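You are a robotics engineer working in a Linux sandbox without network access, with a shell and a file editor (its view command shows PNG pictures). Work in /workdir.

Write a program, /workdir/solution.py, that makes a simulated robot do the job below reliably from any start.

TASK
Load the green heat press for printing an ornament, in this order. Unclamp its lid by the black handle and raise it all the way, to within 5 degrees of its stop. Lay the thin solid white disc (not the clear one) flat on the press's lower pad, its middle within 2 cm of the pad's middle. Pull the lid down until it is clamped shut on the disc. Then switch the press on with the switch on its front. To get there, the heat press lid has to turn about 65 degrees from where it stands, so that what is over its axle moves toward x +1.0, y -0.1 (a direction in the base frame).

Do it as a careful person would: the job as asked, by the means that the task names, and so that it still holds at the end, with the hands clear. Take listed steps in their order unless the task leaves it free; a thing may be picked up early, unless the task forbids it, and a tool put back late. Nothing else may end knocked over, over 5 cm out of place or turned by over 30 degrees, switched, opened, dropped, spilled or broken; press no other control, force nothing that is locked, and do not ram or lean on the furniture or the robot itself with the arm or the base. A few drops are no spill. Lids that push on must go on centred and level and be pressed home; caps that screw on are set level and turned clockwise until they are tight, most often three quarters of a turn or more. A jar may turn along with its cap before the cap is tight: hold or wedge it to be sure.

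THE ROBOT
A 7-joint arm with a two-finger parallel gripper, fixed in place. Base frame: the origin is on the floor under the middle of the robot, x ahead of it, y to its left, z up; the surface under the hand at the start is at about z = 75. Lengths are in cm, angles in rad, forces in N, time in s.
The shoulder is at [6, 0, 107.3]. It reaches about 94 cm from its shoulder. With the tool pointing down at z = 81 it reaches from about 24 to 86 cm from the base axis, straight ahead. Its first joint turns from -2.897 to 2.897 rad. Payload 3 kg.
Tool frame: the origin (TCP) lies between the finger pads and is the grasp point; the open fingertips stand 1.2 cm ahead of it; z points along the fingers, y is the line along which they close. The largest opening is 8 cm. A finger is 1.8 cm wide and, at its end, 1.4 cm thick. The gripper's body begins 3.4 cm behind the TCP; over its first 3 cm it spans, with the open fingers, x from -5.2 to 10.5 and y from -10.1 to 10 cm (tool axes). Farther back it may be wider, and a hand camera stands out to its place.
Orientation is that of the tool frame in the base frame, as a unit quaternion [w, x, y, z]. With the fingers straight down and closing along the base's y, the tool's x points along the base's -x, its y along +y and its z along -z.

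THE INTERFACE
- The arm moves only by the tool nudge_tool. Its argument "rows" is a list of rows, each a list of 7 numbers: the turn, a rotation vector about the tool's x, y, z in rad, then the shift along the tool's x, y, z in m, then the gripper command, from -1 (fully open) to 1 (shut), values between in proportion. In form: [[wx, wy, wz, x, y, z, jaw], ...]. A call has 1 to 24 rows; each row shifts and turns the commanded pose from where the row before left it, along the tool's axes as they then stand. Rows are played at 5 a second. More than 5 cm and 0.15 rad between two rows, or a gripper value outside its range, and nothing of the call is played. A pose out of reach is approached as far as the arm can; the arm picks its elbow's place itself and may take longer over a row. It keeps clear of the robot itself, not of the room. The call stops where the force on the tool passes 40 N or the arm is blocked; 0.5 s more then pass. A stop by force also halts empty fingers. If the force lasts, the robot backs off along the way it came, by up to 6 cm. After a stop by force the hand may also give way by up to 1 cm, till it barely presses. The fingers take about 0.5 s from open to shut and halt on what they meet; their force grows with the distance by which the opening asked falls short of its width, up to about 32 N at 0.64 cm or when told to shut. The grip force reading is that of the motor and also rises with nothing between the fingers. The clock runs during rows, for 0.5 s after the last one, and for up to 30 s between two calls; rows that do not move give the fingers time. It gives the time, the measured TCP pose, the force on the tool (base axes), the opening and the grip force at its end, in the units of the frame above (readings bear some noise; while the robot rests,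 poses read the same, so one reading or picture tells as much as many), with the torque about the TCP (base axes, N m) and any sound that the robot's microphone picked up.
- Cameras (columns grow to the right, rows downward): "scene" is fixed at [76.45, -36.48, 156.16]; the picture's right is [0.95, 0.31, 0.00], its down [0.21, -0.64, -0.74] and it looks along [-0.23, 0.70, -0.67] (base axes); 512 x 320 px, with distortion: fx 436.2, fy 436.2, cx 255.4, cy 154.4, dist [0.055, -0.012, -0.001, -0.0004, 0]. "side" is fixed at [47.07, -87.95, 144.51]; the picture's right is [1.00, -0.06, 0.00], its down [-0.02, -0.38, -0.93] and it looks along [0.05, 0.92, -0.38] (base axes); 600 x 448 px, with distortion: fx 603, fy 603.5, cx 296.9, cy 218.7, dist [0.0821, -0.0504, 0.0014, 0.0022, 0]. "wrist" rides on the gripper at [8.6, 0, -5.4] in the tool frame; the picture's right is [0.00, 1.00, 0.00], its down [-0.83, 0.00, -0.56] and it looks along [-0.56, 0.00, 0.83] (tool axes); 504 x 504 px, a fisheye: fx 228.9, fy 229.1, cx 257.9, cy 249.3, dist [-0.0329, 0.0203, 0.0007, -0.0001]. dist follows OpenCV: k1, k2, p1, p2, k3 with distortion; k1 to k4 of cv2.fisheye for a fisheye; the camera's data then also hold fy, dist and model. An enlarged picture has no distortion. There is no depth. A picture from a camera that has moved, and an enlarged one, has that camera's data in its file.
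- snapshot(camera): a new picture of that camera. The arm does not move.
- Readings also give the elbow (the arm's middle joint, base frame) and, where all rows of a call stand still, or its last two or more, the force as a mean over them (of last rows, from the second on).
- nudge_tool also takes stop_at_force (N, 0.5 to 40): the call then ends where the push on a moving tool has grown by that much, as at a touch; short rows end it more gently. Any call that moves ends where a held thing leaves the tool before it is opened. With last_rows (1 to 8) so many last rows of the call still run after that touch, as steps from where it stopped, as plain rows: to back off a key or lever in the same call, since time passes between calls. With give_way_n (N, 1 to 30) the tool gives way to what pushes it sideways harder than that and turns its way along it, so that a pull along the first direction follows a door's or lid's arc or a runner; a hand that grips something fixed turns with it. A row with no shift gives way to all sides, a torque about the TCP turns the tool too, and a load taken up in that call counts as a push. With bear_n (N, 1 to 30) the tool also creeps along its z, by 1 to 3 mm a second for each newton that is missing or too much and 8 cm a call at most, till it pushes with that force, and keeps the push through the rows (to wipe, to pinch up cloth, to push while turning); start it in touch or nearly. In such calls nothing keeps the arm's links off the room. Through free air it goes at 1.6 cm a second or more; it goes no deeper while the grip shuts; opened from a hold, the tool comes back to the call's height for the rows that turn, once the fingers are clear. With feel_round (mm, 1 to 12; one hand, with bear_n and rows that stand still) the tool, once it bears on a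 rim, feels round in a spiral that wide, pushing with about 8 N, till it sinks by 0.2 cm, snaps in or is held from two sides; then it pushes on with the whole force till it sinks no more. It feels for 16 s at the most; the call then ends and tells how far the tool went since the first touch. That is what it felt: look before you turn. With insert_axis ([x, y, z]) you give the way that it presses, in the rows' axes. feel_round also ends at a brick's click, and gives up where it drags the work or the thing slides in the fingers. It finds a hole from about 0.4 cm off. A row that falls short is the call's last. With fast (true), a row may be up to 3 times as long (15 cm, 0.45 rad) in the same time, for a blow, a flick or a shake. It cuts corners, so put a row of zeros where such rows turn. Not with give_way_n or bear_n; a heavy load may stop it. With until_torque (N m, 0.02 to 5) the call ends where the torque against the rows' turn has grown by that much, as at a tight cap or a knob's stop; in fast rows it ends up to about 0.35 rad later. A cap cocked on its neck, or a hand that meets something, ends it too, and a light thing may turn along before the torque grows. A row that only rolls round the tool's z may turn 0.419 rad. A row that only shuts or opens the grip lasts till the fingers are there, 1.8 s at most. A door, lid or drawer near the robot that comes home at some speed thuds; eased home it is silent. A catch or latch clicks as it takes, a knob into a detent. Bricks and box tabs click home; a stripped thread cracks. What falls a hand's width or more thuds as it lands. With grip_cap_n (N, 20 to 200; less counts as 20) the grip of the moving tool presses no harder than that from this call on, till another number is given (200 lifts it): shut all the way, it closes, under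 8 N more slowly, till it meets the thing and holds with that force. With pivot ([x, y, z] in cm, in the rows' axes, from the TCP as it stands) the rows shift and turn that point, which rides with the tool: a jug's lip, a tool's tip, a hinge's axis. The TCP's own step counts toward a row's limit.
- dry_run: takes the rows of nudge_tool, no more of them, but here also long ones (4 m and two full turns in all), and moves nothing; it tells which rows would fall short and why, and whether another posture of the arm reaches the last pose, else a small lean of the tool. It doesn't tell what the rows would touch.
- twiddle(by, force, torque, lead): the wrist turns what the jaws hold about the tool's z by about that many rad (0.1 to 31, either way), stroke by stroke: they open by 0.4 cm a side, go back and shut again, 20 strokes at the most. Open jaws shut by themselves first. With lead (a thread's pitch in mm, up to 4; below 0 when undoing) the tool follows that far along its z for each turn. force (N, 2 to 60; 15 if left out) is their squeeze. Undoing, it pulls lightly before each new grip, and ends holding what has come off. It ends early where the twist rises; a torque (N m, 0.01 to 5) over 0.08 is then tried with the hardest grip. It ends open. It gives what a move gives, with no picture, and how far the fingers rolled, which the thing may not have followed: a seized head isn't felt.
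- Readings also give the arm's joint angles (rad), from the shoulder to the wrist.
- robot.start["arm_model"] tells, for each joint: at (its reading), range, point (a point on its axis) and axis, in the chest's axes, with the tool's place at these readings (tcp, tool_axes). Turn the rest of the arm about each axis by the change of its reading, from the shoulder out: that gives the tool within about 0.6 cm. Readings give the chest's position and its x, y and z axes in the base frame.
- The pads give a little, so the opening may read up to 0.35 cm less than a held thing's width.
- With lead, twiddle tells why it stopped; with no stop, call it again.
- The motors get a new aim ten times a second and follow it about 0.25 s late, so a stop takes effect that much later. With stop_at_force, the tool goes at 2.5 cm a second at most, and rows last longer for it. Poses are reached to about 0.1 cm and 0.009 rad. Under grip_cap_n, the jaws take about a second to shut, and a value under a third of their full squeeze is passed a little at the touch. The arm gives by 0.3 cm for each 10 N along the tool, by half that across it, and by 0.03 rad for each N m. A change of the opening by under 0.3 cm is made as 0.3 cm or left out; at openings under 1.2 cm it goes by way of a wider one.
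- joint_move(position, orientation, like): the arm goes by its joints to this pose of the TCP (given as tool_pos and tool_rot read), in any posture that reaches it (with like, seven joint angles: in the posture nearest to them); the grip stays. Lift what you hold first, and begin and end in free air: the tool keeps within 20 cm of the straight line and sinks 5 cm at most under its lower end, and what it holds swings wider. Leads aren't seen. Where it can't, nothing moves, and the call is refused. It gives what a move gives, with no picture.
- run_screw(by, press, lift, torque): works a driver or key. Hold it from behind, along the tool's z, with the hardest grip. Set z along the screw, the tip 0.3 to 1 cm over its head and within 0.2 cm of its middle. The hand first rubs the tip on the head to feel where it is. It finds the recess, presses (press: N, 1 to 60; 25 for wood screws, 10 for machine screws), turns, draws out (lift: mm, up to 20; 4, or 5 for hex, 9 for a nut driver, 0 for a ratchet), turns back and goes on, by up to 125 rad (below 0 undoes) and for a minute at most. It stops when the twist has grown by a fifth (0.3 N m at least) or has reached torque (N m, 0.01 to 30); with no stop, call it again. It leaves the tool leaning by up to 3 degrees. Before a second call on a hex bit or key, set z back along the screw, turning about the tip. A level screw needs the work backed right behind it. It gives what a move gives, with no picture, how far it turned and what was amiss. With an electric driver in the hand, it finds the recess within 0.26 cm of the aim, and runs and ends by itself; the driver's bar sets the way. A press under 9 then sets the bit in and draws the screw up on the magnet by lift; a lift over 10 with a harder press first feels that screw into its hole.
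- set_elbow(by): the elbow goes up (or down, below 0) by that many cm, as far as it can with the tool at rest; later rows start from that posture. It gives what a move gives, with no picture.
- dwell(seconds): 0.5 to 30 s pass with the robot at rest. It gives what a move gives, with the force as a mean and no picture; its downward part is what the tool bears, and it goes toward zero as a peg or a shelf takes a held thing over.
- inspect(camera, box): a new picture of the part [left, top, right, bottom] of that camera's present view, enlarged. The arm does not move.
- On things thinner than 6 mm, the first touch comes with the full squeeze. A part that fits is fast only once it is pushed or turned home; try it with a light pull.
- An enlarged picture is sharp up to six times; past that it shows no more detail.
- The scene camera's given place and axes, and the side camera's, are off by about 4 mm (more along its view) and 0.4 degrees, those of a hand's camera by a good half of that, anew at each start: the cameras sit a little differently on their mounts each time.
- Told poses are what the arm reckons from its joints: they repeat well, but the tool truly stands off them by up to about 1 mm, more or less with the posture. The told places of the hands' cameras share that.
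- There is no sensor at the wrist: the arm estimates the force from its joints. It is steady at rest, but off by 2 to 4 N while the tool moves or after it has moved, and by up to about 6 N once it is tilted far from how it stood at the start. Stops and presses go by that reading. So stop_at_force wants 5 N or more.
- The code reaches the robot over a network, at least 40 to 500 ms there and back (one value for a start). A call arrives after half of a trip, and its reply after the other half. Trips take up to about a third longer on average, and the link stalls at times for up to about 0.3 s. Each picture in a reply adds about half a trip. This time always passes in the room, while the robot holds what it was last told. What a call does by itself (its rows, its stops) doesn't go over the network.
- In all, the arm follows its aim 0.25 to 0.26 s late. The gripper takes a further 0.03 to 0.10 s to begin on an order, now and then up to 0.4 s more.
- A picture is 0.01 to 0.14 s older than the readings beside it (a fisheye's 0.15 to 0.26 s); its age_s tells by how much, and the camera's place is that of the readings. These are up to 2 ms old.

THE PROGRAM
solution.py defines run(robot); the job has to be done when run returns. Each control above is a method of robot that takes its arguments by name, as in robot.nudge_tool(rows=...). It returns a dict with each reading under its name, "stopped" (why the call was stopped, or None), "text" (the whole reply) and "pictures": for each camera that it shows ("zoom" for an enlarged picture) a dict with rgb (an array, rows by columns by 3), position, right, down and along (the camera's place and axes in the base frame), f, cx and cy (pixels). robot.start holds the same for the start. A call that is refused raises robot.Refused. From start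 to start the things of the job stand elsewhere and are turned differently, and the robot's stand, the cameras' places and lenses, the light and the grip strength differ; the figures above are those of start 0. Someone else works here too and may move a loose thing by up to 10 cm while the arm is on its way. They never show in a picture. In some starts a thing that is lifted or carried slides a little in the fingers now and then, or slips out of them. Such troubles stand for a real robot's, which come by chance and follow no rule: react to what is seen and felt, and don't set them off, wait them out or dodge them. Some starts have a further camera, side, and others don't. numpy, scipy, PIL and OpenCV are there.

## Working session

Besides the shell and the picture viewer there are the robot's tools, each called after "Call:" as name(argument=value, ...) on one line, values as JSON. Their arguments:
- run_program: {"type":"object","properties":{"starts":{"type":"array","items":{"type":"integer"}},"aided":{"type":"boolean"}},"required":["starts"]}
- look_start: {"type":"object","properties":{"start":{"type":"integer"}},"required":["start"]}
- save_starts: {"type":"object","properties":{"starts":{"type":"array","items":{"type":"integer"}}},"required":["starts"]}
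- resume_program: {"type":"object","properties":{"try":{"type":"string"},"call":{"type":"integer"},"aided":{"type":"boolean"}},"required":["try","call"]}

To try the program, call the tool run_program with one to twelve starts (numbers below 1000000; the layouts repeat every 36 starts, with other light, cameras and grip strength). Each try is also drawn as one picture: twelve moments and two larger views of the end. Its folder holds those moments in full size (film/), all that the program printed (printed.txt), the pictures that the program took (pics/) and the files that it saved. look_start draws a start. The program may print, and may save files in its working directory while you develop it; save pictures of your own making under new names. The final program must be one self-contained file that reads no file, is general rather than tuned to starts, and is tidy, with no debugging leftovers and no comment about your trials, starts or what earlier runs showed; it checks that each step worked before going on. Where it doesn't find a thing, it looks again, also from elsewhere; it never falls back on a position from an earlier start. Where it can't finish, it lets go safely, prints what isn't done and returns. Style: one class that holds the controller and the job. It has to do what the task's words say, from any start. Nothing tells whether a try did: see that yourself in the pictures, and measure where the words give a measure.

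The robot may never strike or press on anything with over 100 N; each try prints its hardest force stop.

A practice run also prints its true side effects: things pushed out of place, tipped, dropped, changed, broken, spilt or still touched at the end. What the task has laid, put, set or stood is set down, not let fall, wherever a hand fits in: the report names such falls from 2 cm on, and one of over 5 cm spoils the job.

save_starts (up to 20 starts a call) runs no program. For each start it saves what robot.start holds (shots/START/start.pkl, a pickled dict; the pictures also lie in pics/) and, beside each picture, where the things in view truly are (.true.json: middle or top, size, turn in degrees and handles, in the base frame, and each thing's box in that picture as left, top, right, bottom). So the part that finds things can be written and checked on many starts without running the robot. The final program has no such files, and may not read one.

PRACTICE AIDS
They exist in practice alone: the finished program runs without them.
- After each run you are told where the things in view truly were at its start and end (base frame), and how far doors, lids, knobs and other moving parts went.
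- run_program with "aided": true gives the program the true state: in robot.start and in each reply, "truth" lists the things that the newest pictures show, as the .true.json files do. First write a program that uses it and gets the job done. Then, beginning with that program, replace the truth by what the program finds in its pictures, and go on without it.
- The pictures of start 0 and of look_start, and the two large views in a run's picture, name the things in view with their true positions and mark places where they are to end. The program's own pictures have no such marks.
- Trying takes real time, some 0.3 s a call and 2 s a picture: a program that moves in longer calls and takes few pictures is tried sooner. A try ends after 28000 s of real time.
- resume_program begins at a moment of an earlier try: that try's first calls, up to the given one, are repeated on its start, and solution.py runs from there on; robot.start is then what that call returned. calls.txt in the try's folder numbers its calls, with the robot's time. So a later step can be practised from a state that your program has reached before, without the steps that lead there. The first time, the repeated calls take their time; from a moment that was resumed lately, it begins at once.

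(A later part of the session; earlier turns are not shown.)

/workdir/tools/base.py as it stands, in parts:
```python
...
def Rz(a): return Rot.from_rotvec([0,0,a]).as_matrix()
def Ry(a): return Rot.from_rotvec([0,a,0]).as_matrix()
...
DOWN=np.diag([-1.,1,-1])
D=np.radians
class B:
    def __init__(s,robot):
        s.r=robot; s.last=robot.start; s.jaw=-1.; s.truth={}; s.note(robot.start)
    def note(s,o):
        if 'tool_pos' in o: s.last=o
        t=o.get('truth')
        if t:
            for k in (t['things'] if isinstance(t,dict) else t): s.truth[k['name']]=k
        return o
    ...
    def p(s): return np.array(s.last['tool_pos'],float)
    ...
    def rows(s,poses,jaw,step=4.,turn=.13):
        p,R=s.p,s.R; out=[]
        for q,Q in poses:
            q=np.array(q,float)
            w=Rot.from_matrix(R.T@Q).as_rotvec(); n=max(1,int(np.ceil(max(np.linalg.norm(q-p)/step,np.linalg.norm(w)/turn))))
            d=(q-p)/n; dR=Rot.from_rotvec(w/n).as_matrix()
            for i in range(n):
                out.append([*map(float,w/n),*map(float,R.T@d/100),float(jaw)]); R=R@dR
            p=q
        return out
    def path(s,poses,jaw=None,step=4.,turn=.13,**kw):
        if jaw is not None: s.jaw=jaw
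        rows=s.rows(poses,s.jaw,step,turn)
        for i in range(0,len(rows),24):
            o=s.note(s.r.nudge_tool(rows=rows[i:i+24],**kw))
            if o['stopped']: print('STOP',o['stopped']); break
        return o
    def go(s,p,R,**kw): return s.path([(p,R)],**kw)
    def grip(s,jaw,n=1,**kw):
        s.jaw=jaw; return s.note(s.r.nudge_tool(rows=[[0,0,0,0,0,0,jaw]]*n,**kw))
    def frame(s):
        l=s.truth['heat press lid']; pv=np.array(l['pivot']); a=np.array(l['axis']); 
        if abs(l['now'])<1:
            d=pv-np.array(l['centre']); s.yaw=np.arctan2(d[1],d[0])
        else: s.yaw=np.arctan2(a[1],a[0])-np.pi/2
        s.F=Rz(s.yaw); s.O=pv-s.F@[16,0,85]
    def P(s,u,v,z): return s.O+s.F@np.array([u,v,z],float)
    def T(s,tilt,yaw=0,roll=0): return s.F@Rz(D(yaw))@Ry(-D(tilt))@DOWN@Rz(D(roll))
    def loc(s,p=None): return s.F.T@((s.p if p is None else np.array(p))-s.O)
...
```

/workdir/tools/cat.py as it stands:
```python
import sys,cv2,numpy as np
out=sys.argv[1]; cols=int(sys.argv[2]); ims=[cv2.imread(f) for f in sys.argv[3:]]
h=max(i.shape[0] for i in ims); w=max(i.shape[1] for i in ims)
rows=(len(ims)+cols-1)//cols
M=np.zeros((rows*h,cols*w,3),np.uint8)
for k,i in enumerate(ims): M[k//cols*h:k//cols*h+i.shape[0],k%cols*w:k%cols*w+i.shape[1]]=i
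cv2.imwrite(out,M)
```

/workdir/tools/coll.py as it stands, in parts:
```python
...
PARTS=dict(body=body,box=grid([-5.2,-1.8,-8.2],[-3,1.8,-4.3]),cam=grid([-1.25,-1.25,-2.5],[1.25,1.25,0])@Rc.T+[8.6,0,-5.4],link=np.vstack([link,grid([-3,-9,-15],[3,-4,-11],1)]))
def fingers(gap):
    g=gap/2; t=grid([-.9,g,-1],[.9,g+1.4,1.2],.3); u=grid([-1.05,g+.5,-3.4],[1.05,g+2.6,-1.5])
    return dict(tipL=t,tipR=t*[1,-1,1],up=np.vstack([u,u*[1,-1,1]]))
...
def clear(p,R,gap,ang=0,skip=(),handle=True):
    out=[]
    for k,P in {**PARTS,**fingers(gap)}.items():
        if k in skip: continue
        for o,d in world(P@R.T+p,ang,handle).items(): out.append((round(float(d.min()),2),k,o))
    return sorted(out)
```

Call:
run_program(starts=[1], aided=true)

```text
start 1: the program ran to its end; ended at 99 s after 93 calls; force stops 8, the hardest at 55 N; side effects: none; picture: runs/005_start1/film.png
truly, at the start (base frame, cm): heat press lid middle [73.6, 32.0, 84.0], turned to -0.0 degrees (shut 0.0, open 65.0); white print blank middle [55.3, 2.6, 75.1], turned 159.0 degrees; heat press switch middle [63.4, 27.7, 77.1], slid to 0.0 (shut 0.0, open 1.4)
truly, at the end (base frame, cm): heat press lid middle [75.0, 32.5, 84.1], turned to 0.1 degrees (shut 0.0, open 65.0); heat press switch middle [64.6, 28.4, 77.1], slid to 0.0 (shut 0.0, open 1.4); heat press middle [80.4, 32.4, 81.2], turned -91.0 degrees; engraver drawer middle [81.5, 4.0, 78.1], slid to 0.0 (shut 0.0, open 15.5); clear acrylic blank middle [64.5, -6.5, 75.1], turned -90.0 degrees; start key middle [78.0, 4.0, 98.7], slid to -0.0 (shut 0.0, open 0.2); engraver switch middle [73.4, -1.3, 95.0], slid to 0.0 (shut 0.0, open 1.4); laser engraver middle [84.0, 4.0, 86.8], turned -90.0 degrees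; heat press cord middle [102.3, 28.8, 76.3]
truly, parts that move: heat press lid turns from 0 (shut) to 65 (open) degrees: -0 at the start, -0 to 65 on the way, 0.1 at the end; heat press switch slides from 0 (shut) to 14 (open) mm: 0 at the start, 0 to 0 on the way, 0 at the end; start key slides from 0 (shut) to 2 (open) mm: -0 at the start, -0 to -0 on the way, -0 at the end; engraver switch slides from 0 (shut) to 14 (open) mm: 0 at the start, 0 to 0 on the way, 0 at the end; engraver drawer slides from 0 (shut) to 155 (open) mm: 0 at the start, 0 to 0 on the way, 0 at the end; turntable switch slides from 0 (shut) to 14 (open) mm: 0 at the start, 0 to 0 on the way, 0 at the end; turntable plate turns from 0 (shut) to 360 (open) degrees: 0 at the start, 0 to 0 on the way, 0 at the end
e readings are from after the stop); the commanded pose is now the measured one']
0.0
STOP stopped in row 5: the force on the tool passed its limit at 46 N (the readings are from after the stop); the commanded pose is now the measured one
v-2.8 [-14.67  -1.37  78.69] F [-2.4 -0.3 -2.7] gap 0.0 0.0 q [ 0.92  0.65 -0.34  2.05 -1.75  0.46 -0.88] elb [-50. -14. 128.] lid 0.1 ['stops so far: 4, the hardest at 46 N', 'stopped in row 5: the force on the tool passed its limit at 46 N (the readings are from after the stop); the commanded pose is now the measured one']
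0.0
STOP stopped in row 5: the force on the tool passed its limit at 46 N (the readings are from after the stop); the commanded pose is now the measured one
v-3.2 [-14.42  -1.46  78.66] F [-0.2  0.6 -2.7] gap 0.0 0.1 q [ 0.93  0.65 -0.35  2.05 -1.79  0.47 -0.85] elb [-50. -13. 128.] lid 0.1 ['stops so far: 5, the hardest at 46 N', 'stopped in row 5: the force on the tool passed its limit at 46 N (the readings are from after the stop); the commanded pose is now the measured one']
0.0
STOP stopped in row 5: the force on the tool passed its limit at 48 N (the readings are from after the stop); the commanded pose is now the measured one
v-3.5 [-14.31  -1.47  78.57] F [-3.1  1.7 -2.8] gap 0.0 0.1 q [ 0.94  0.66 -0.36  2.04 -1.79  0.47 -0.85] elb [-50. -13. 128.] lid 0.1 ['stops so far: 6, the hardest at 48 N', 'stopped in row 5: the force on the tool passed its limit at 48 N (the readings are from after the stop); the commanded pose is now the measured one']
0.0
STOP stopped in row 6: the force on the tool passed its limit at 46 N (the readings are from after the stop); the commanded pose is now the measured one
v-3.8 [-13.91  -1.61  78.54] F [-3.1  0.8 -3.2] gap 0.0 0.1 q [ 0.94  0.67 -0.37  2.03 -1.78  0.46 -0.86] elb [-50. -13. 127.] lid 0.1 ['stops so far: 7, the hardest at 48 N', 'stopped in row 6: the force on the tool passed its limit at 46 N (the readings are from after the stop); the commanded pose is now the measured one']
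0.0
STOP stopped in row 2: the force on the tool passed its limit at 55 N (the readings are from after the stop); the commanded pose is now the measured one
end [-13.98  -1.27  78.48] F [-2.   0.2 -3.1] gap 0.0 0.0 q [ 0.94  0.67 -0.36  2.03 -1.74  0.45 -0.87] elb [-50. -13. 127.] lid 0.1 ['stops so far: 8, the hardest at 55 N', 'stopped in row 2: the force on the tool passed its limit at 55 N (the readings are from after the stop); the commanded pose is now the measured one']
```

```bash
cd /workdir; head -58 runs/005_start1/printed.txt | cut -c1-330
```

```text
pre [-23.38  -0.02  99.18] F [-0.8  2.  -2.4] gap 6.0 0.0 q [ 0.55 -0.03  0.13  2.44 -1.68  0.52  0.59] elb [-61. -27. 139.] lid  []
at [-11.44  -0.01  89.96] F [-1.4  1.6 -2.6] gap 6.0 0.1 q [ 0.47  0.41  0.08  2.08 -1.95  0.47  0.75] elb [-49. -22. 133.] lid  []
grip [-11.52  -0.02  89.88] F [-3.3  0.5 -1. ] gap 2.39 22.4 q [ 0.47  0.41  0.08  2.08 -1.95  0.47  0.75] elb [-49. -22. 133.] lid  ['mean force: [-2.91, 0.77, -1.3]']
a1 [-11.41   0.    90.48] [-11.52  -0.02  89.88] F [ -4.8   1.1 -13.6] gap 2.39 21.7 q [ 0.47  0.41  0.08  2.08 -1.95  0.47  0.74] elb [-49. -22. 133.] lid  []
a2 [-11.31   0.    90.96] [-11.24  -0.03  90.9 ] F [ -2.1   2.1 -32.5] gap 2.39 22.1 q [ 0.46  0.39  0.08  2.08 -1.93  0.46  0.72] elb [-50. -23. 133.] lid 2.0 []
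a3 [-11.2    0.    91.43] [-11.08  -0.04  91.91] F [ -3.6  -2.5 -29.5] gap 2.39 21.7 q [ 0.47  0.38  0.08  2.09 -1.92  0.47  0.71] elb [-50. -23. 134.] lid  []
a4 [-11.08   0.    91.91] [-11.11  -0.03  92.9 ] F [ -3.2  -2.8 -12. ] gap 2.37 22.2 q [ 0.46  0.35  0.07  2.09 -1.9   0.46  0.69] elb [-50. -23. 134.] lid  []
a6 [-10.83   0.    92.85] [-11.06  -0.01  93.07] F [-13.4  -7.6  -7.7] gap 2.37 21.8 q [ 0.46  0.35  0.07  2.09 -1.87  0.44  0.65] elb [-51. -23. 134.] lid 6.4 []
a9 [-10.38   0.    94.24] [-10.55   0.02  94.45] F [-15.8  -9.4  -3.8] gap 2.39 21.8 q [ 0.45  0.34  0.07  2.08 -1.83  0.43  0.61] elb [-51. -24. 134.] lid  []
a15 [-9.27  0.   96.95] [-9.33  0.05 97.06] F [-16.5  -8.1  -1.7] gap 2.39 22.5 q [ 0.44  0.31  0.07  2.05 -1.75  0.41  0.51] elb [-51. -24. 135.] lid  []
a25 [ -6.81   0.   101.15] [ -6.58   0.08 101.2 ] F [-8.9 -3.9 -3.4] gap 2.39 21.8 q [ 0.41  0.3   0.07  1.99 -1.58  0.39  0.3 ] elb [-52. -24. 135.] lid 25.6 []
a35 [ -3.66   0.   104.87] [ -3.67   0.1  104.49] F [-6.1 -0.5 -6.6] gap 2.39 22.0 q [ 0.38  0.31  0.09  1.91 -1.42  0.39  0.11] elb [-51. -25. 135.] lid  []
a45 [  0.09   0.   107.98] [  0.14   0.13 107.82] F [-1.9  5.  -8.8] gap 2.39 22.3 q [ 0.34  0.36  0.12  1.79 -1.25  0.39 -0.09] elb [-49. -25. 134.] lid  []
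a55 [  4.32   0.   110.39] [  4.28   0.12 110.37] F [-3.4  5.  -8.6] gap 2.39 22.1 q [ 0.29  0.44  0.15  1.63 -1.1   0.42 -0.28] elb [-47. -25. 132.] lid 55.2 []
a60 [  6.58   0.   111.32] [  6.5    0.12 111.38] F [-3.4  7.5 -8.1] gap 2.39 21.8 q [ 0.28  0.49  0.16  1.54 -1.07  0.44 -0.34] elb [-46. -25. 131.] lid  []
a63 [  7.97   0.   111.77] [  7.92   0.13 111.89] F [-5.3 10.  -5.8] gap 2.39 21.2 q [ 0.27  0.53  0.18  1.48 -1.02  0.45 -0.4 ] elb [-45. -24. 130.] lid 63.4 []
a65 [  8.91   0.   112.04] [  8.64   0.11 112.11] F [-12.8   8.6  -6.5] gap 2.37 22.7 q [ 0.26  0.56  0.19  1.44 -1.01  0.46 -0.43] elb [-45. -24. 130.] lid 65.0 []
a66 [  9.38   0.   112.16] [  9.06   0.1  112.21] F [-21.1   8.4  -6.7] gap 2.37 22.2 q [ 0.26  0.57  0.2   1.41 -0.99  0.49 -0.45] elb [-44. -24. 129.] lid  []
a67 [  9.86   0.   112.27] [  9.8    0.1  112.39] F [-21.6   9.3  -6.2] gap 2.39 22.0 q [ 0.26  0.59  0.2   1.38 -0.98  0.48 -0.47] elb [-44. -24. 129.] lid 65.0 []
rel [  8.65   0.07 112.14] F [-1.9  2.1 -3.4] gap 5.98 0.1 q [ 0.27  0.56  0.18  1.44 -1.    0.47 -0.43] elb [-45. -24. 130.] lid 65.0 ['mean force: [-1.37, 1.69, -6.05]']
back [  0.73  -0.95 118.12] F [-1.6  1.4 -3. ] gap 5.98 0.1 q [ 0.25  0.26  0.21  1.73 -0.97  0.48 -0.41] elb [-52. -26. 136.] lid 65.0 []
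above [-17.81 -29.34  85.12] F [-0.3  1.4 -1.8] gap 7.98 0.1 q [ 0.03  0.23  0.03  2.47 -0.02  0.38  0.07] elb [-52. -31. 136.] lid  []
low [-17.63 -29.46  77.36] F [ 0.9  0.2 -2.5] gap 7.98 0.1 q [ 0.04  0.45  0.01  2.43 -0.04  0.2   0.08] elb [-46. -31. 132.] lid  []
STOP stopped in row 8: the force on the tool passed its limit at 40 N (the readings are from after the stop); the commanded pose is now the measured one
touch [-17.75 -29.4   76.26] F [-1.   1.4 -2.2] gap 7.98 0.0 q [ 0.04  0.48  0.01  2.42 -0.04  0.17  0.08] elb [-45. -31. 132.] lid  ['stops so far: 1, the hardest at 40 N', 'stopped in row 8: the force on the tool passed its limit at 40 N (the readings are from after the stop); the commanded pose is now the measured one']
grip [-17.73 -29.39  76.25] F [-0.9  1.4 -2.2] gap 7.45 21.8 q [ 0.04  0.48  0.01  2.42 -0.04  0.17  0.08] elb [-45. -31. 132.] lid  ['mean force: [-0.88, 1.47, -2.18]', 'stops so far: 1, the hardest at 40 N']
lift [-17.73 -29.4   79.12] F [-0.5 -0.4 -3.4] gap 7.45 21.9 q [ 0.04  0.39  0.01  2.44 -0.03  0.23  0.08] elb [-47. -31. 133.] lid  ['stops so far: 1, the hardest at 40 N']
over [-0.42  0.12 84.89] F [ 0.1  0.7 -2.1] gap 7.45 21.5 q [ 0.48  0.78 -0.03  1.54 -0.11  0.65  0.55] elb [-42. -19. 124.] lid  ['stops so far: 1, the hardest at 40 N']
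down [-0.45 -0.05 82.3 ] F [-1.3 -0.4 -0.1] gap 7.43 21.1 q [ 0.48  0.83 -0.03  1.54 -0.11  0.61  0.55] elb [-41. -19. 123.] lid  ['stops so far: 1, the hardest at 40 N']
rel [-0.44 -0.01 82.3 ] F [-1.3  0.1  1.1] gap 7.98 0.0 q [ 0.48  0.83 -0.03  1.54 -0.11  0.61  0.55] elb [-41. -19. 123.] lid  ['mean force: [-1.22, 0.11, 0.93]', 'stops so far: 1, the hardest at 40 N']
out [-15.05  -0.16  91.76] F [ 0.9  0.1 -2.3] gap 8.0 0.0 q [ 0.6   0.32 -0.04  2.12 -0.17  0.54  0.7 ] elb [-52. -22. 135.] lid 65.0 ['stops so far: 1, the hardest at 40 N']
{'name': 'white print blank', 'centre': [72.7, 31.9, 81.1], 'size': [7.6, 7.6, 0.3], 'yaw': 159.0, 'tilt': 0, 'foot_top_z': [81.0, 81.3]}
pre [ -0.4    0.02 119.41] F [-0.6  0.3 -4.3] gap 6.0 0.2 q [ 0.54  0.22 -0.07  1.74 -0.84  0.48 -0.48] elb [-54. -25. 136.] lid  ['stops so far: 1, the hardest at 40 N']
grip [  8.86   0.03 111.93] F [-6.   1.1 -3.8] gap 2.39 21.7 q [ 0.47  0.55 -0.08  1.45 -0.81  0.39 -0.52] elb [-46. -22. 130.] lid  ['mean force: [-4.51, 1.01, -3.95]', 'stops so far: 1, the hardest at 40 N']
a55 [  4.32   0.   110.39] [  4.4   -0.01 110.5 ] F [ 0.6  1.3 -0.9] gap 2.39 21.9 q [ 0.55  0.44 -0.16  1.65 -0.95  0.33 -0.34] elb [-49. -22. 133.] lid  ['stops so far: 1, the hardest at 40 N']
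a40 [ -1.85   0.   106.51] [ -1.86   0.01 106.71] F [-2.1  1.1  0. ] gap 2.39 22.3 q [ 0.7   0.33 -0.29  1.87 -1.18  0.29 -0.06] elb [-52. -22. 135.] lid  ['stops so far: 1, the hardest at 40 N']
a25 [ -6.81   0.   101.15] [ -6.84  -0.01 101.1 ] F [ 0.2  0.5 -1. ] gap 2.39 22.3 q [ 0.79  0.31 -0.35  2.   -1.49  0.29  0.3 ] elb [-53. -22. 135.] lid  ['stops so far: 1, the hardest at 40 N']
a15 [-9.27  0.   96.95] [-9.23 -0.01 97.  ] F [0.9 0.5 0.6] gap 2.39 22.2 q [ 0.83  0.33 -0.35  2.05 -1.7   0.31  0.55] elb [-53. -21. 135.] lid  ['stops so far: 1, the hardest at 40 N']
a9 [-10.38   0.    94.24] [-10.4   -0.01  94.18] F [ 0.7  0.4 -0.6] gap 2.39 22.5 q [ 0.83  0.36 -0.34  2.06 -1.79  0.33  0.66] elb [-53. -20. 134.] lid  ['stops so far: 1, the hardest at 40 N']
a6 [-10.83   0.    92.85] [-10.94   0.    92.61] F [-1.2 -1.6 -2.5] gap 2.39 22.0 q [ 0.83  0.39 -0.33  2.07 -1.83  0.33  0.72] elb [-52. -20. 134.] lid 5.6 ['stops so far: 1, the hardest at 40 N']
a4 [-11.08   0.    91.91] [-11.34  -0.01  91.17] F [ -5.1  -2.4 -15.5] gap 2.39 22.3 q [ 0.83  0.41 -0.33  2.07 -1.88  0.34  0.78] elb [-52. -19. 133.] lid 2.6 ['stops so far: 1, the hardest at 40 N']
a3 [-11.2    0.    91.43] [-11.35  -0.01  91.17] F [ -8.1  -3.  -18.9] gap 2.39 21.5 q [ 0.83  0.41 -0.33  2.07 -1.89  0.34  0.78] elb [-52. -19. 133.] lid  ['stops so far: 1, the hardest at 40 N']
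a2 [-11.31   0.    90.96] [-11.34   0.    91.11] F [-11.5  -4.5 -14.7] gap 2.39 22.1 q [ 0.83  0.41 -0.32  2.07 -1.89  0.34  0.79] elb [-52. -19. 133.] lid 2.5 ['stops so far: 1, the hardest at 40 N']
a1 [-11.41   0.    90.48] [-11.46   0.    90.39] F [ -8.4  -4.1 -17.6] gap 2.39 22.3 q [ 0.83  0.42 -0.32  2.07 -1.92  0.35  0.82] elb [-52. -19. 133.] lid  ['stops so far: 1, the hardest at 40 N']
a0 [-11.5   0.   90. ] [-11.55   0.    90.09] F [-10.8  -4.1 -17.7] gap 2.39 22.5 q [ 0.83  0.43 -0.32  2.06 -1.92  0.35  0.83] elb [-51. -19. 133.] lid 0.3 ['heard: click', 'stops so far: 1, the hardest at 40 N']
a-1 [-11.58   0.    89.52] [-11.55   0.01  90.01] F [-10.5  -3.9  -6.1] gap 2.39 21.7 q [ 0.83  0.43 -0.31  2.06 -1.93  0.35  0.83] elb [-51. -19. 133.] lid 0.2 ['stops so far: 1, the hardest at 40 N']
rel [-11.55   0.02  90.  ] F [-0.7  1.4 -2.9] gap 5.98 0.1 q [ 0.83  0.43 -0.31  2.06 -1.93  0.35  0.83] elb [-51. -19. 133.] lid 0.1 ['mean force: [-0.43, 1.04, -2.75]', 'stops so far: 1, the hardest at 40 N']
back [-20.56   0.15  97.77] F [-0.7  1.1 -4.2] gap 5.98 0.1 q [ 0.92  0.07 -0.28  2.37 -1.74  0.49  0.65] elb [-59. -25. 138.] lid 0.1 ['stops so far: 1, the hardest at 40 N']
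sw pre [-17.91  -1.45  79.1 ] F [-1.3  0.8 -0.8] gap 0.0 17.4 q [ 0.87  0.57 -0.26  2.13 -1.45  0.45 -1.12] elb [-50. -15. 130.] lid  ['stops so far: 1, the hardest at 40 N']
STOP stopped in row 3: the force on the tool changed by as much as was asked; the commanded pose now lies on the row's line, as far along as the tool got
sw in [-17.3   -1.38  79.02] F [-0.6  0.8 -2.8] gap 0.0 16.9 q [ 0.86  0.58 -0.27  2.12 -1.46  0.44 -1.11] elb [-50. -15. 129.] lid  ['stops so far: 1, the hardest at 40 N', "stopped in row 3: the force on the tool changed by as much as was asked; the commanded pose now lies on the row's line, as far along as the tool got"]
STOP stopped in row 6: the force on the tool passed its limit at 43 N (the readings are from after the stop); the commanded pose is now the measured one
v-2 [-15.94  -1.23  78.87] F [-0.1  1.3 -1.3] gap 0.0 0.0 q [ 0.9   0.62 -0.3   2.08 -1.62  0.44 -0.99] elb [-50. -14. 128.] lid 0.1 ['stops so far: 2, the hardest at 43 N', 'stopped in row 6: the force on the tool passed its limit at 43 N (the readings are from after the stop); the commanded pose is now the measured one']
0.0
STOP stopped in row 6: the force on the tool passed its limit at 45 N (the readings are from after the stop); the commanded pose is now the measured one
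v-2.4 [-15.03  -1.3   78.7 ] F [-1.3 -0.2 -1.6] gap 0.0 0.0 q [ 0.91  0.64 -0.33  2.06 -1.71  0.45 -0.91] elb [-50. -14. 128.] lid 0.1 ['stops so far: 3, the hardest at 45 N', 'stopped in row 6: the force on the tool passed its limit at 45 N (the readings are from after the stop); the commanded pose is now the measured one']
0.0
STOP stopped in row 5: the force on the tool passed its limit at 46 N (the readings are from after the stop); the commanded pose is now the measured one
```

View /workdir/runs/005_start1/film.png

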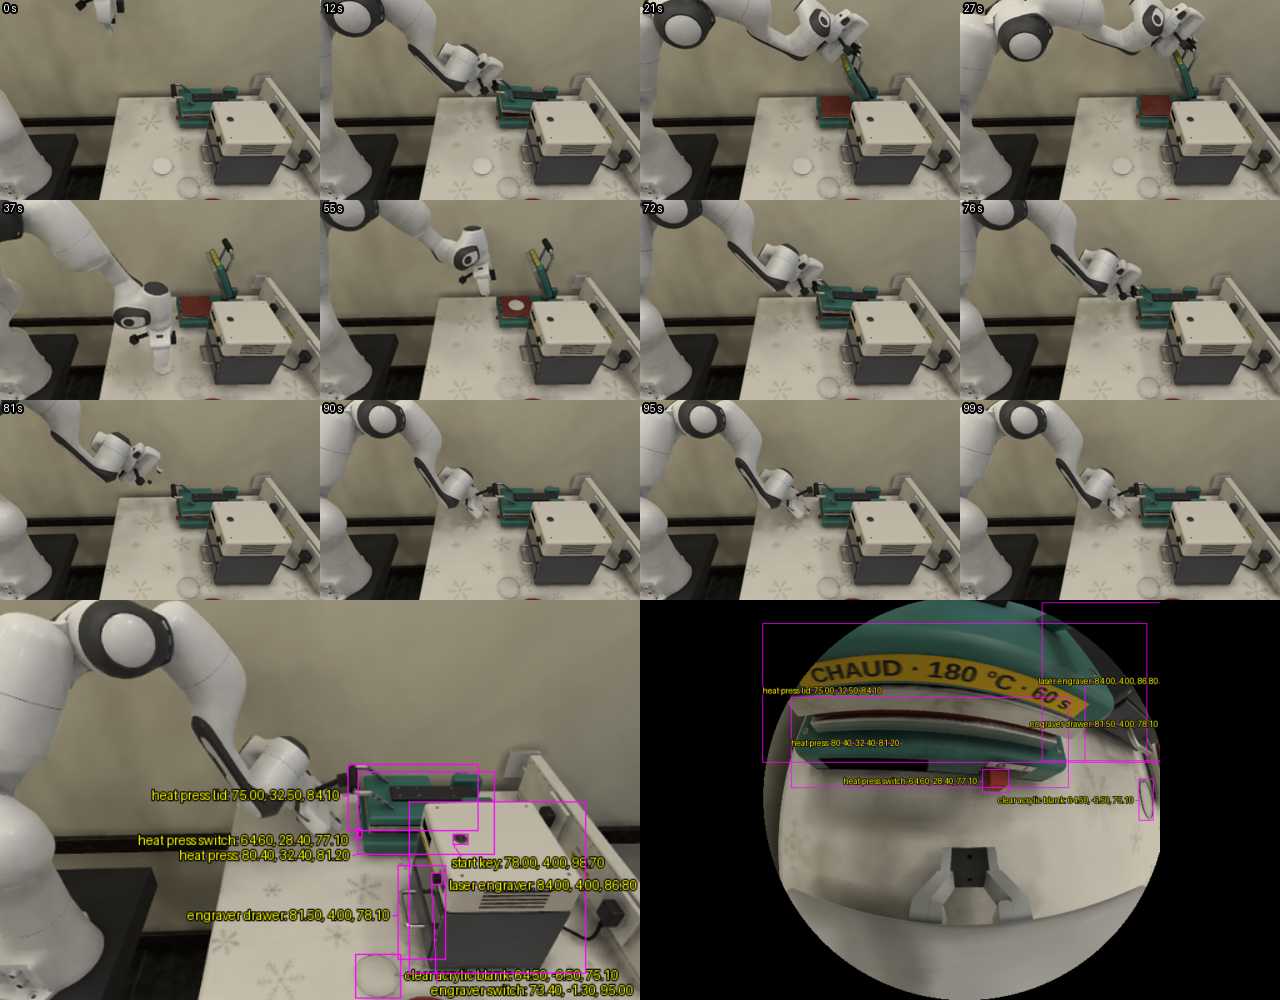

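```bash
cd /workdir; ls runs/005_start1/pics/*zoom*.png; python3 tools/cat.py view/a.png 3 $(ls runs/005_start1/pics/*zoom*.png | sed -n '2p;3p;4p;5p;6p;7p')
```

```text
runs/005_start1/pics/035_zoom.png
runs/005_start1/pics/039_zoom.png
runs/005_start1/pics/041_zoom.png
runs/005_start1/pics/045_zoom.png
runs/005_start1/pics/049_zoom.png
runs/005_start1/pics/050_zoom.png
runs/005_start1/pics/056_zoom.png
runs/005_start1/pics/088_zoom.png
```

View /workdir/view/a.png

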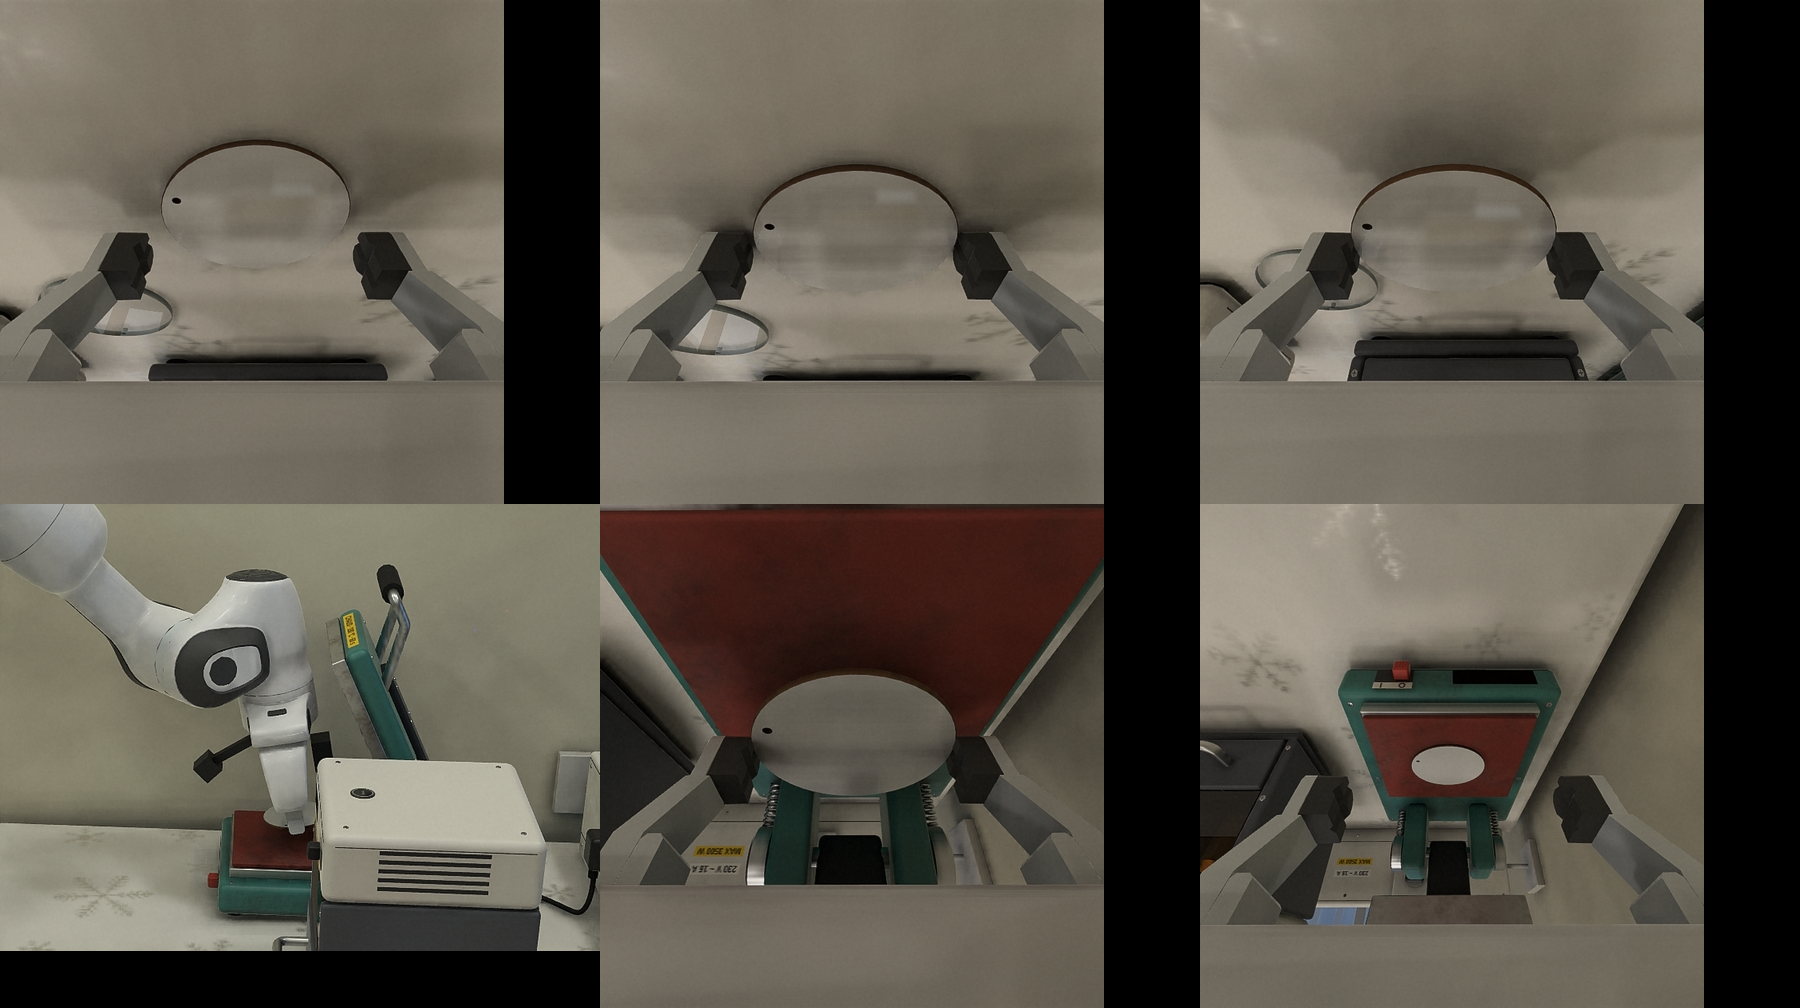

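```bash
cd /workdir; cat > /tmp/s.py <<'E'
from coll import *
from scipy.optimize import minimize
def ev(x,tip,verbose=False):
    tilt,yaw,roll,gap,zc=x; gap=np.clip(gap,0,8); zc=np.clip(zc,76.6,77.4)
    R=Rz(D(yaw))@Ry(-D(tilt))@DOWN@Rz(D(roll))
    f=fingers(gap); T=f[tip]@R.T
    k=T[:,0].argmax(); p=np.array([-9.35-T[k,0],0,zc-T[k,2]])
    Q=T+p; m=(Q[:,0]>-10.3)&(Q[:,2]<77.8)
    allf=np.vstack([f['tipL'],f['tipR']])@R.T+p
    if gap<3: Q=allf; m=(Q[:,0]>-10.3)&(Q[:,2]<77.8)
    p[1]=-3.55-Q[m,1].min()
    w=[]
    for du,dv in ((0,.7),(0,-1.6),(-2,.7),(-4,.7),(-6,.7)):
        q=p+[du,dv,0]
        w+=clear(q,R,gap,skip=(tip,) if gap>3 else('tipL','tipR'))
        w.append((round(11-max((P@R.T+q)[:,1].max() for P in PARTS.values()),2),'wall',''))
        w.append(((allf[:,2].min()-75).round(2)+.3,'tip','table'))
    w.sort()
    if verbose:
        seen=[];[seen.append(a) for a in w if a[1:] not in [s[1:] for s in seen]]
        print(tip,np.round([tilt,yaw,roll,gap,zc],1),p.round(2),seen[:6])
    return -w[0][0]
rng=np.random.default_rng(0)
for tip,x0 in (('tipR',[40,40,20,8,77.2]),('tipR',[30,20,0,8,77.2]),('tipL',[40,-40,-20,8,77.2]),('tipL',[30,-20,0,8,77.2]),('tipR',[40,20,20,0,77.2]),('tipR',[35,0,0,0,77.2]),('tipL',[40,20,200,8,77.2])):
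    x=np.array(x0,float); f=ev(x,tip)
    for i in range(350):
        y=x+rng.normal(size=5)*[3,4,3,.5,.15]*(1 if i<150 else .4); y[3]=np.clip(y[3],0,8); y[4]=np.clip(y[4],76.6,77.4); g=ev(y,tip)
        if g<=f: x,f=y,g
    ev(x,tip,True)
E
export PYTHONPATH=$PYTHONPATH:tools; time python3 /tmp/s.py | sed 's/np.float64//g'
```

```text
tipR [35.  28.6  9.2  5.4 77.2] [-12.14   0.1   78.01] [(1.18, 'box', 'handle'), (1.18, 'link', 'handle'), (1.19, 'up', 'base'), (1.27, 'box', 'lid'), (1.28, 'cam', 'table'), ((1.28), 'wall', '')]
tipR [35.  32.9  9.3  7.  76.9] [-12.7    0.65  77.81] [(1.03, 'body', 'pad'), (1.03, 'up', 'base'), ((1.04), 'wall', ''), (1.06, 'body', 'lid'), (1.07, 'body', 'base'), (1.09, 'cam', 'table')]
tipL [ 33.2 -18.9  -3.4   8.   77.1] [-12.19  -6.99  77.76] [(1.32, 'body', 'handle'), (1.33, 'up', 'base'), (1.35, 'box', 'handle'), (1.38, 'cam', 'table'), ((1.3900000000000001), 'tip', 'table'), (1.4, 'tipR', 'table')]
tipL [ 33.7 -20.9  -5.8   7.8  77. ] [-12.17  -6.89  77.84] [(1.31, 'up', 'base'), (1.32, 'box', 'handle'), ((1.34), 'tip', 'table'), (1.36, 'cam', 'table'), (1.39, 'box', 'lid'), (1.4, 'link', 'handle')]
tipR [36.9  7.6  6.4  1.3 77.4] [-10.88  -1.55  77.94] [(0.87, 'cam', 'table'), (0.88, 'box', 'lid'), (1.03, 'box', 'handle'), (1.14, 'link', 'handle'), ((1.61), 'tip', 'table'), (1.77, 'link', 'bail')]
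tipR [36.3  5.7  0.8  2.7 77.4] [-11.02  -0.88  77.86] [(0.92, 'box', 'lid'), (0.92, 'cam', 'table'), ((1.19), 'wall', ''), (1.21, 'box', 'handle'), (1.21, 'link', 'handle'), ((1.6300000000000001), 'tip', 'table')]
tipL [ 45.2  27.5 212.3   6.2  77.4] [-11.05   0.61  79.39] [(-0.97, 'cam', 'handle'), (-0.57, 'cam', 'bail'), ((1.09), 'wall', ''), (1.31, 'body', 'handle'), (1.4, 'tipR', 'base'), ((1.59), 'tip', 'table')]
real	0m30.016s
user	0m29.660s
sys	0m0.160s
```

```bash
cd /workdir; python3 - <<'E'
s=open('tools/base.py').read()
s=s.replace("s.truth={}; s.note(robot.start)","s.truth={}; s.note(robot.start); s.aim=None; s.hold=False")
s=s.replace("p,R=s.p,s.R; out=[]","p,R=s.aim if s.aim and (s.hold or (np.linalg.norm(s.aim[0]-s.p)<.15 and Rot.from_matrix(s.R.T@s.aim[1]).magnitude()<.012)) else (s.p,s.R); out=[]")
s=s.replace("""            if o['stopped']: print('STOP',o['stopped']); break
""","""            if o['stopped']: break
        s.aim=None if o['stopped'] else (np.array(poses[-1][0],float),poses[-1][1])
""")
open('tools/base.py','w').write(s)
E
cat > /tmp/hd.py <<'E'
np.set_printoptions(precision=2,suppress=True)
def H(b,a):
    a=D(a); return b.P(16-27.5*np.cos(a)+5*np.sin(a),0,85+27.5*np.sin(a)+5*np.cos(a))
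def J(gap): return 1-gap/4
def show(b,tag,pic=False,q=False):
    o=b.last
    if pic: b.note(b.r.snapshot(camera='scene'))
    ex=[l[:70] for l in o['text'].split('\n') if l.split(':')[0] not in('time','tool_pos','tool_rot','wrist_force','ft_torque','finger_gap','grasp_force','joint angles','elbow','chest position','chest axes',"joints allow a turn about the tool's z of",'mean force','stops so far')]
    print(tag,b.loc(),'F',b.F.T@o['wrist_force'],'g',o['finger_gap'],*(('q',np.array(o['joint angles']),'elb',b.loc(o['elbow']).round(0)) if q else ()),'lid %s'%b.truth['heat press lid']['now'] if pic else '',*ex)
E
cat > /tmp/e3.py <<'E'
def run(robot):
    b=B(robot); b.frame()
    R=b.T(54,0,-90); z=R[:,2]
    b.path([(b.P(-27,-8,108),b.T(20,0,-60)),(H(b,0)-z*10,R)],jaw=J(6))
    b.go(H(b,0),R,step=2); show(b,'at',q=1)
    b.hold=True
    b.grip(J(2.7)); show(b,'grip')
    for a in (1,2,3,4,5,6,9):
        b.go(H(b,a),R,step=.5); show(b,f'a{a}')
    b.path([(H(b,a),R) for a in range(12,61,3)]); show(b,'a60',q=1)
    for a in (64,65,66):
        b.go(H(b,a),R,step=.5); show(b,f'a{a}',pic=a>64)
    b.go(H(b,65),R)
    b.grip(J(6)); b.hold=False
    b.go(H(b,65)-z*10,R); show(b,'back',pic=True,q=1)
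    d=np.array(b.truth['white print blank']['centre'])
    R=b.T(4)
    b.path([(b.P(-20,-5,105),R),(d+[0,0,10],R)],jaw=-1)
    d=np.array(b.note(robot.snapshot(camera='wrist')) and b.truth['white print blank']['centre'])
    b.go(d+[0,0,1.7],R); show(b,f'low {b.loc(d)}',q=1)
    b.go(d+[0,0,.7],R,stop_at_force=5,step=.05); show(b,'touch')
    b.grip(1,grip_cap_n=25); show(b,'grip')
    b.go(d+[0,0,4],R,step=1)
    R=b.T(12)
    b.path([(b.P(-18,-5,85),R),(b.P(-15,0,85),R),(b.P(-.5,0,84),R)],step=2); show(b,'over',q=1)
    b.go(b.P(-.5,0,82.8),R,step=.5)
    b.go(b.P(-.5,0,81.8),R,stop_at_force=5,step=.05); show(b,'down')
    b.grip(-1)
    b.path([(b.P(-1,0,85),R),(b.P(-15,0,92),R)]); show(b,'out',pic=True)
    print(b.loc(b.truth['white print blank']['centre']))
    R=b.T(54,0,-90)
    b.path([(b.P(-20,0,108),b.T(30,0,-45)),(H(b,65)-z*10,R)],jaw=J(6))
    b.go(H(b,65),R,step=2); b.hold=True; b.grip(J(2.7)); show(b,'grip',q=1)
    b.path([(H(b,a),R) for a in range(63,8,-3)]); show(b,'a9',q=1)
    for a in (6,4,2,1,0,-1):
        b.go(H(b,a),R,step=.5); show(b,f'a{a}',pic=a in(0,))
    b.grip(J(6)); b.hold=False
    b.go(H(b,0)-z*10,R); show(b,'back',pic=True)
    R=b.T(33,-19,-3.4)
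    b.path([(b.P(-24,-5,90),b.T(35,-10,-20)),(b.P(-18,-6.3,78.5),R)],jaw=-1); show(b,'sw pre',q=1)
    b.r.inspect(camera='wrist',box=[110,200,410,400])
    b.go(b.P(-12.19,-6.3,77.8),R,step=.5,stop_at_force=8); show(b,'sw in')
    b.r.inspect(camera='wrist',box=[110,200,410,400]); b.hold=True
    for v in (-7,-7.4,-7.8,-8.2,-8.5,-8.8):
        b.go(b.P(-12.19,v,77.8),R,step=.2); show(b,f'v{v}'); b.note(robot.snapshot(camera='wrist')); print(b.truth['heat press switch']['now'])
    b.r.inspect(camera='wrist',box=[110,200,410,400])
    b.path([(b.P(-12.19,-7.5,77.8),R),(b.P(-20,-7.5,80),R)]); show(b,'end')
E
cat tools/base.py /tmp/hd.py /tmp/e3.py > solution.py
```

```text
(no output)
```

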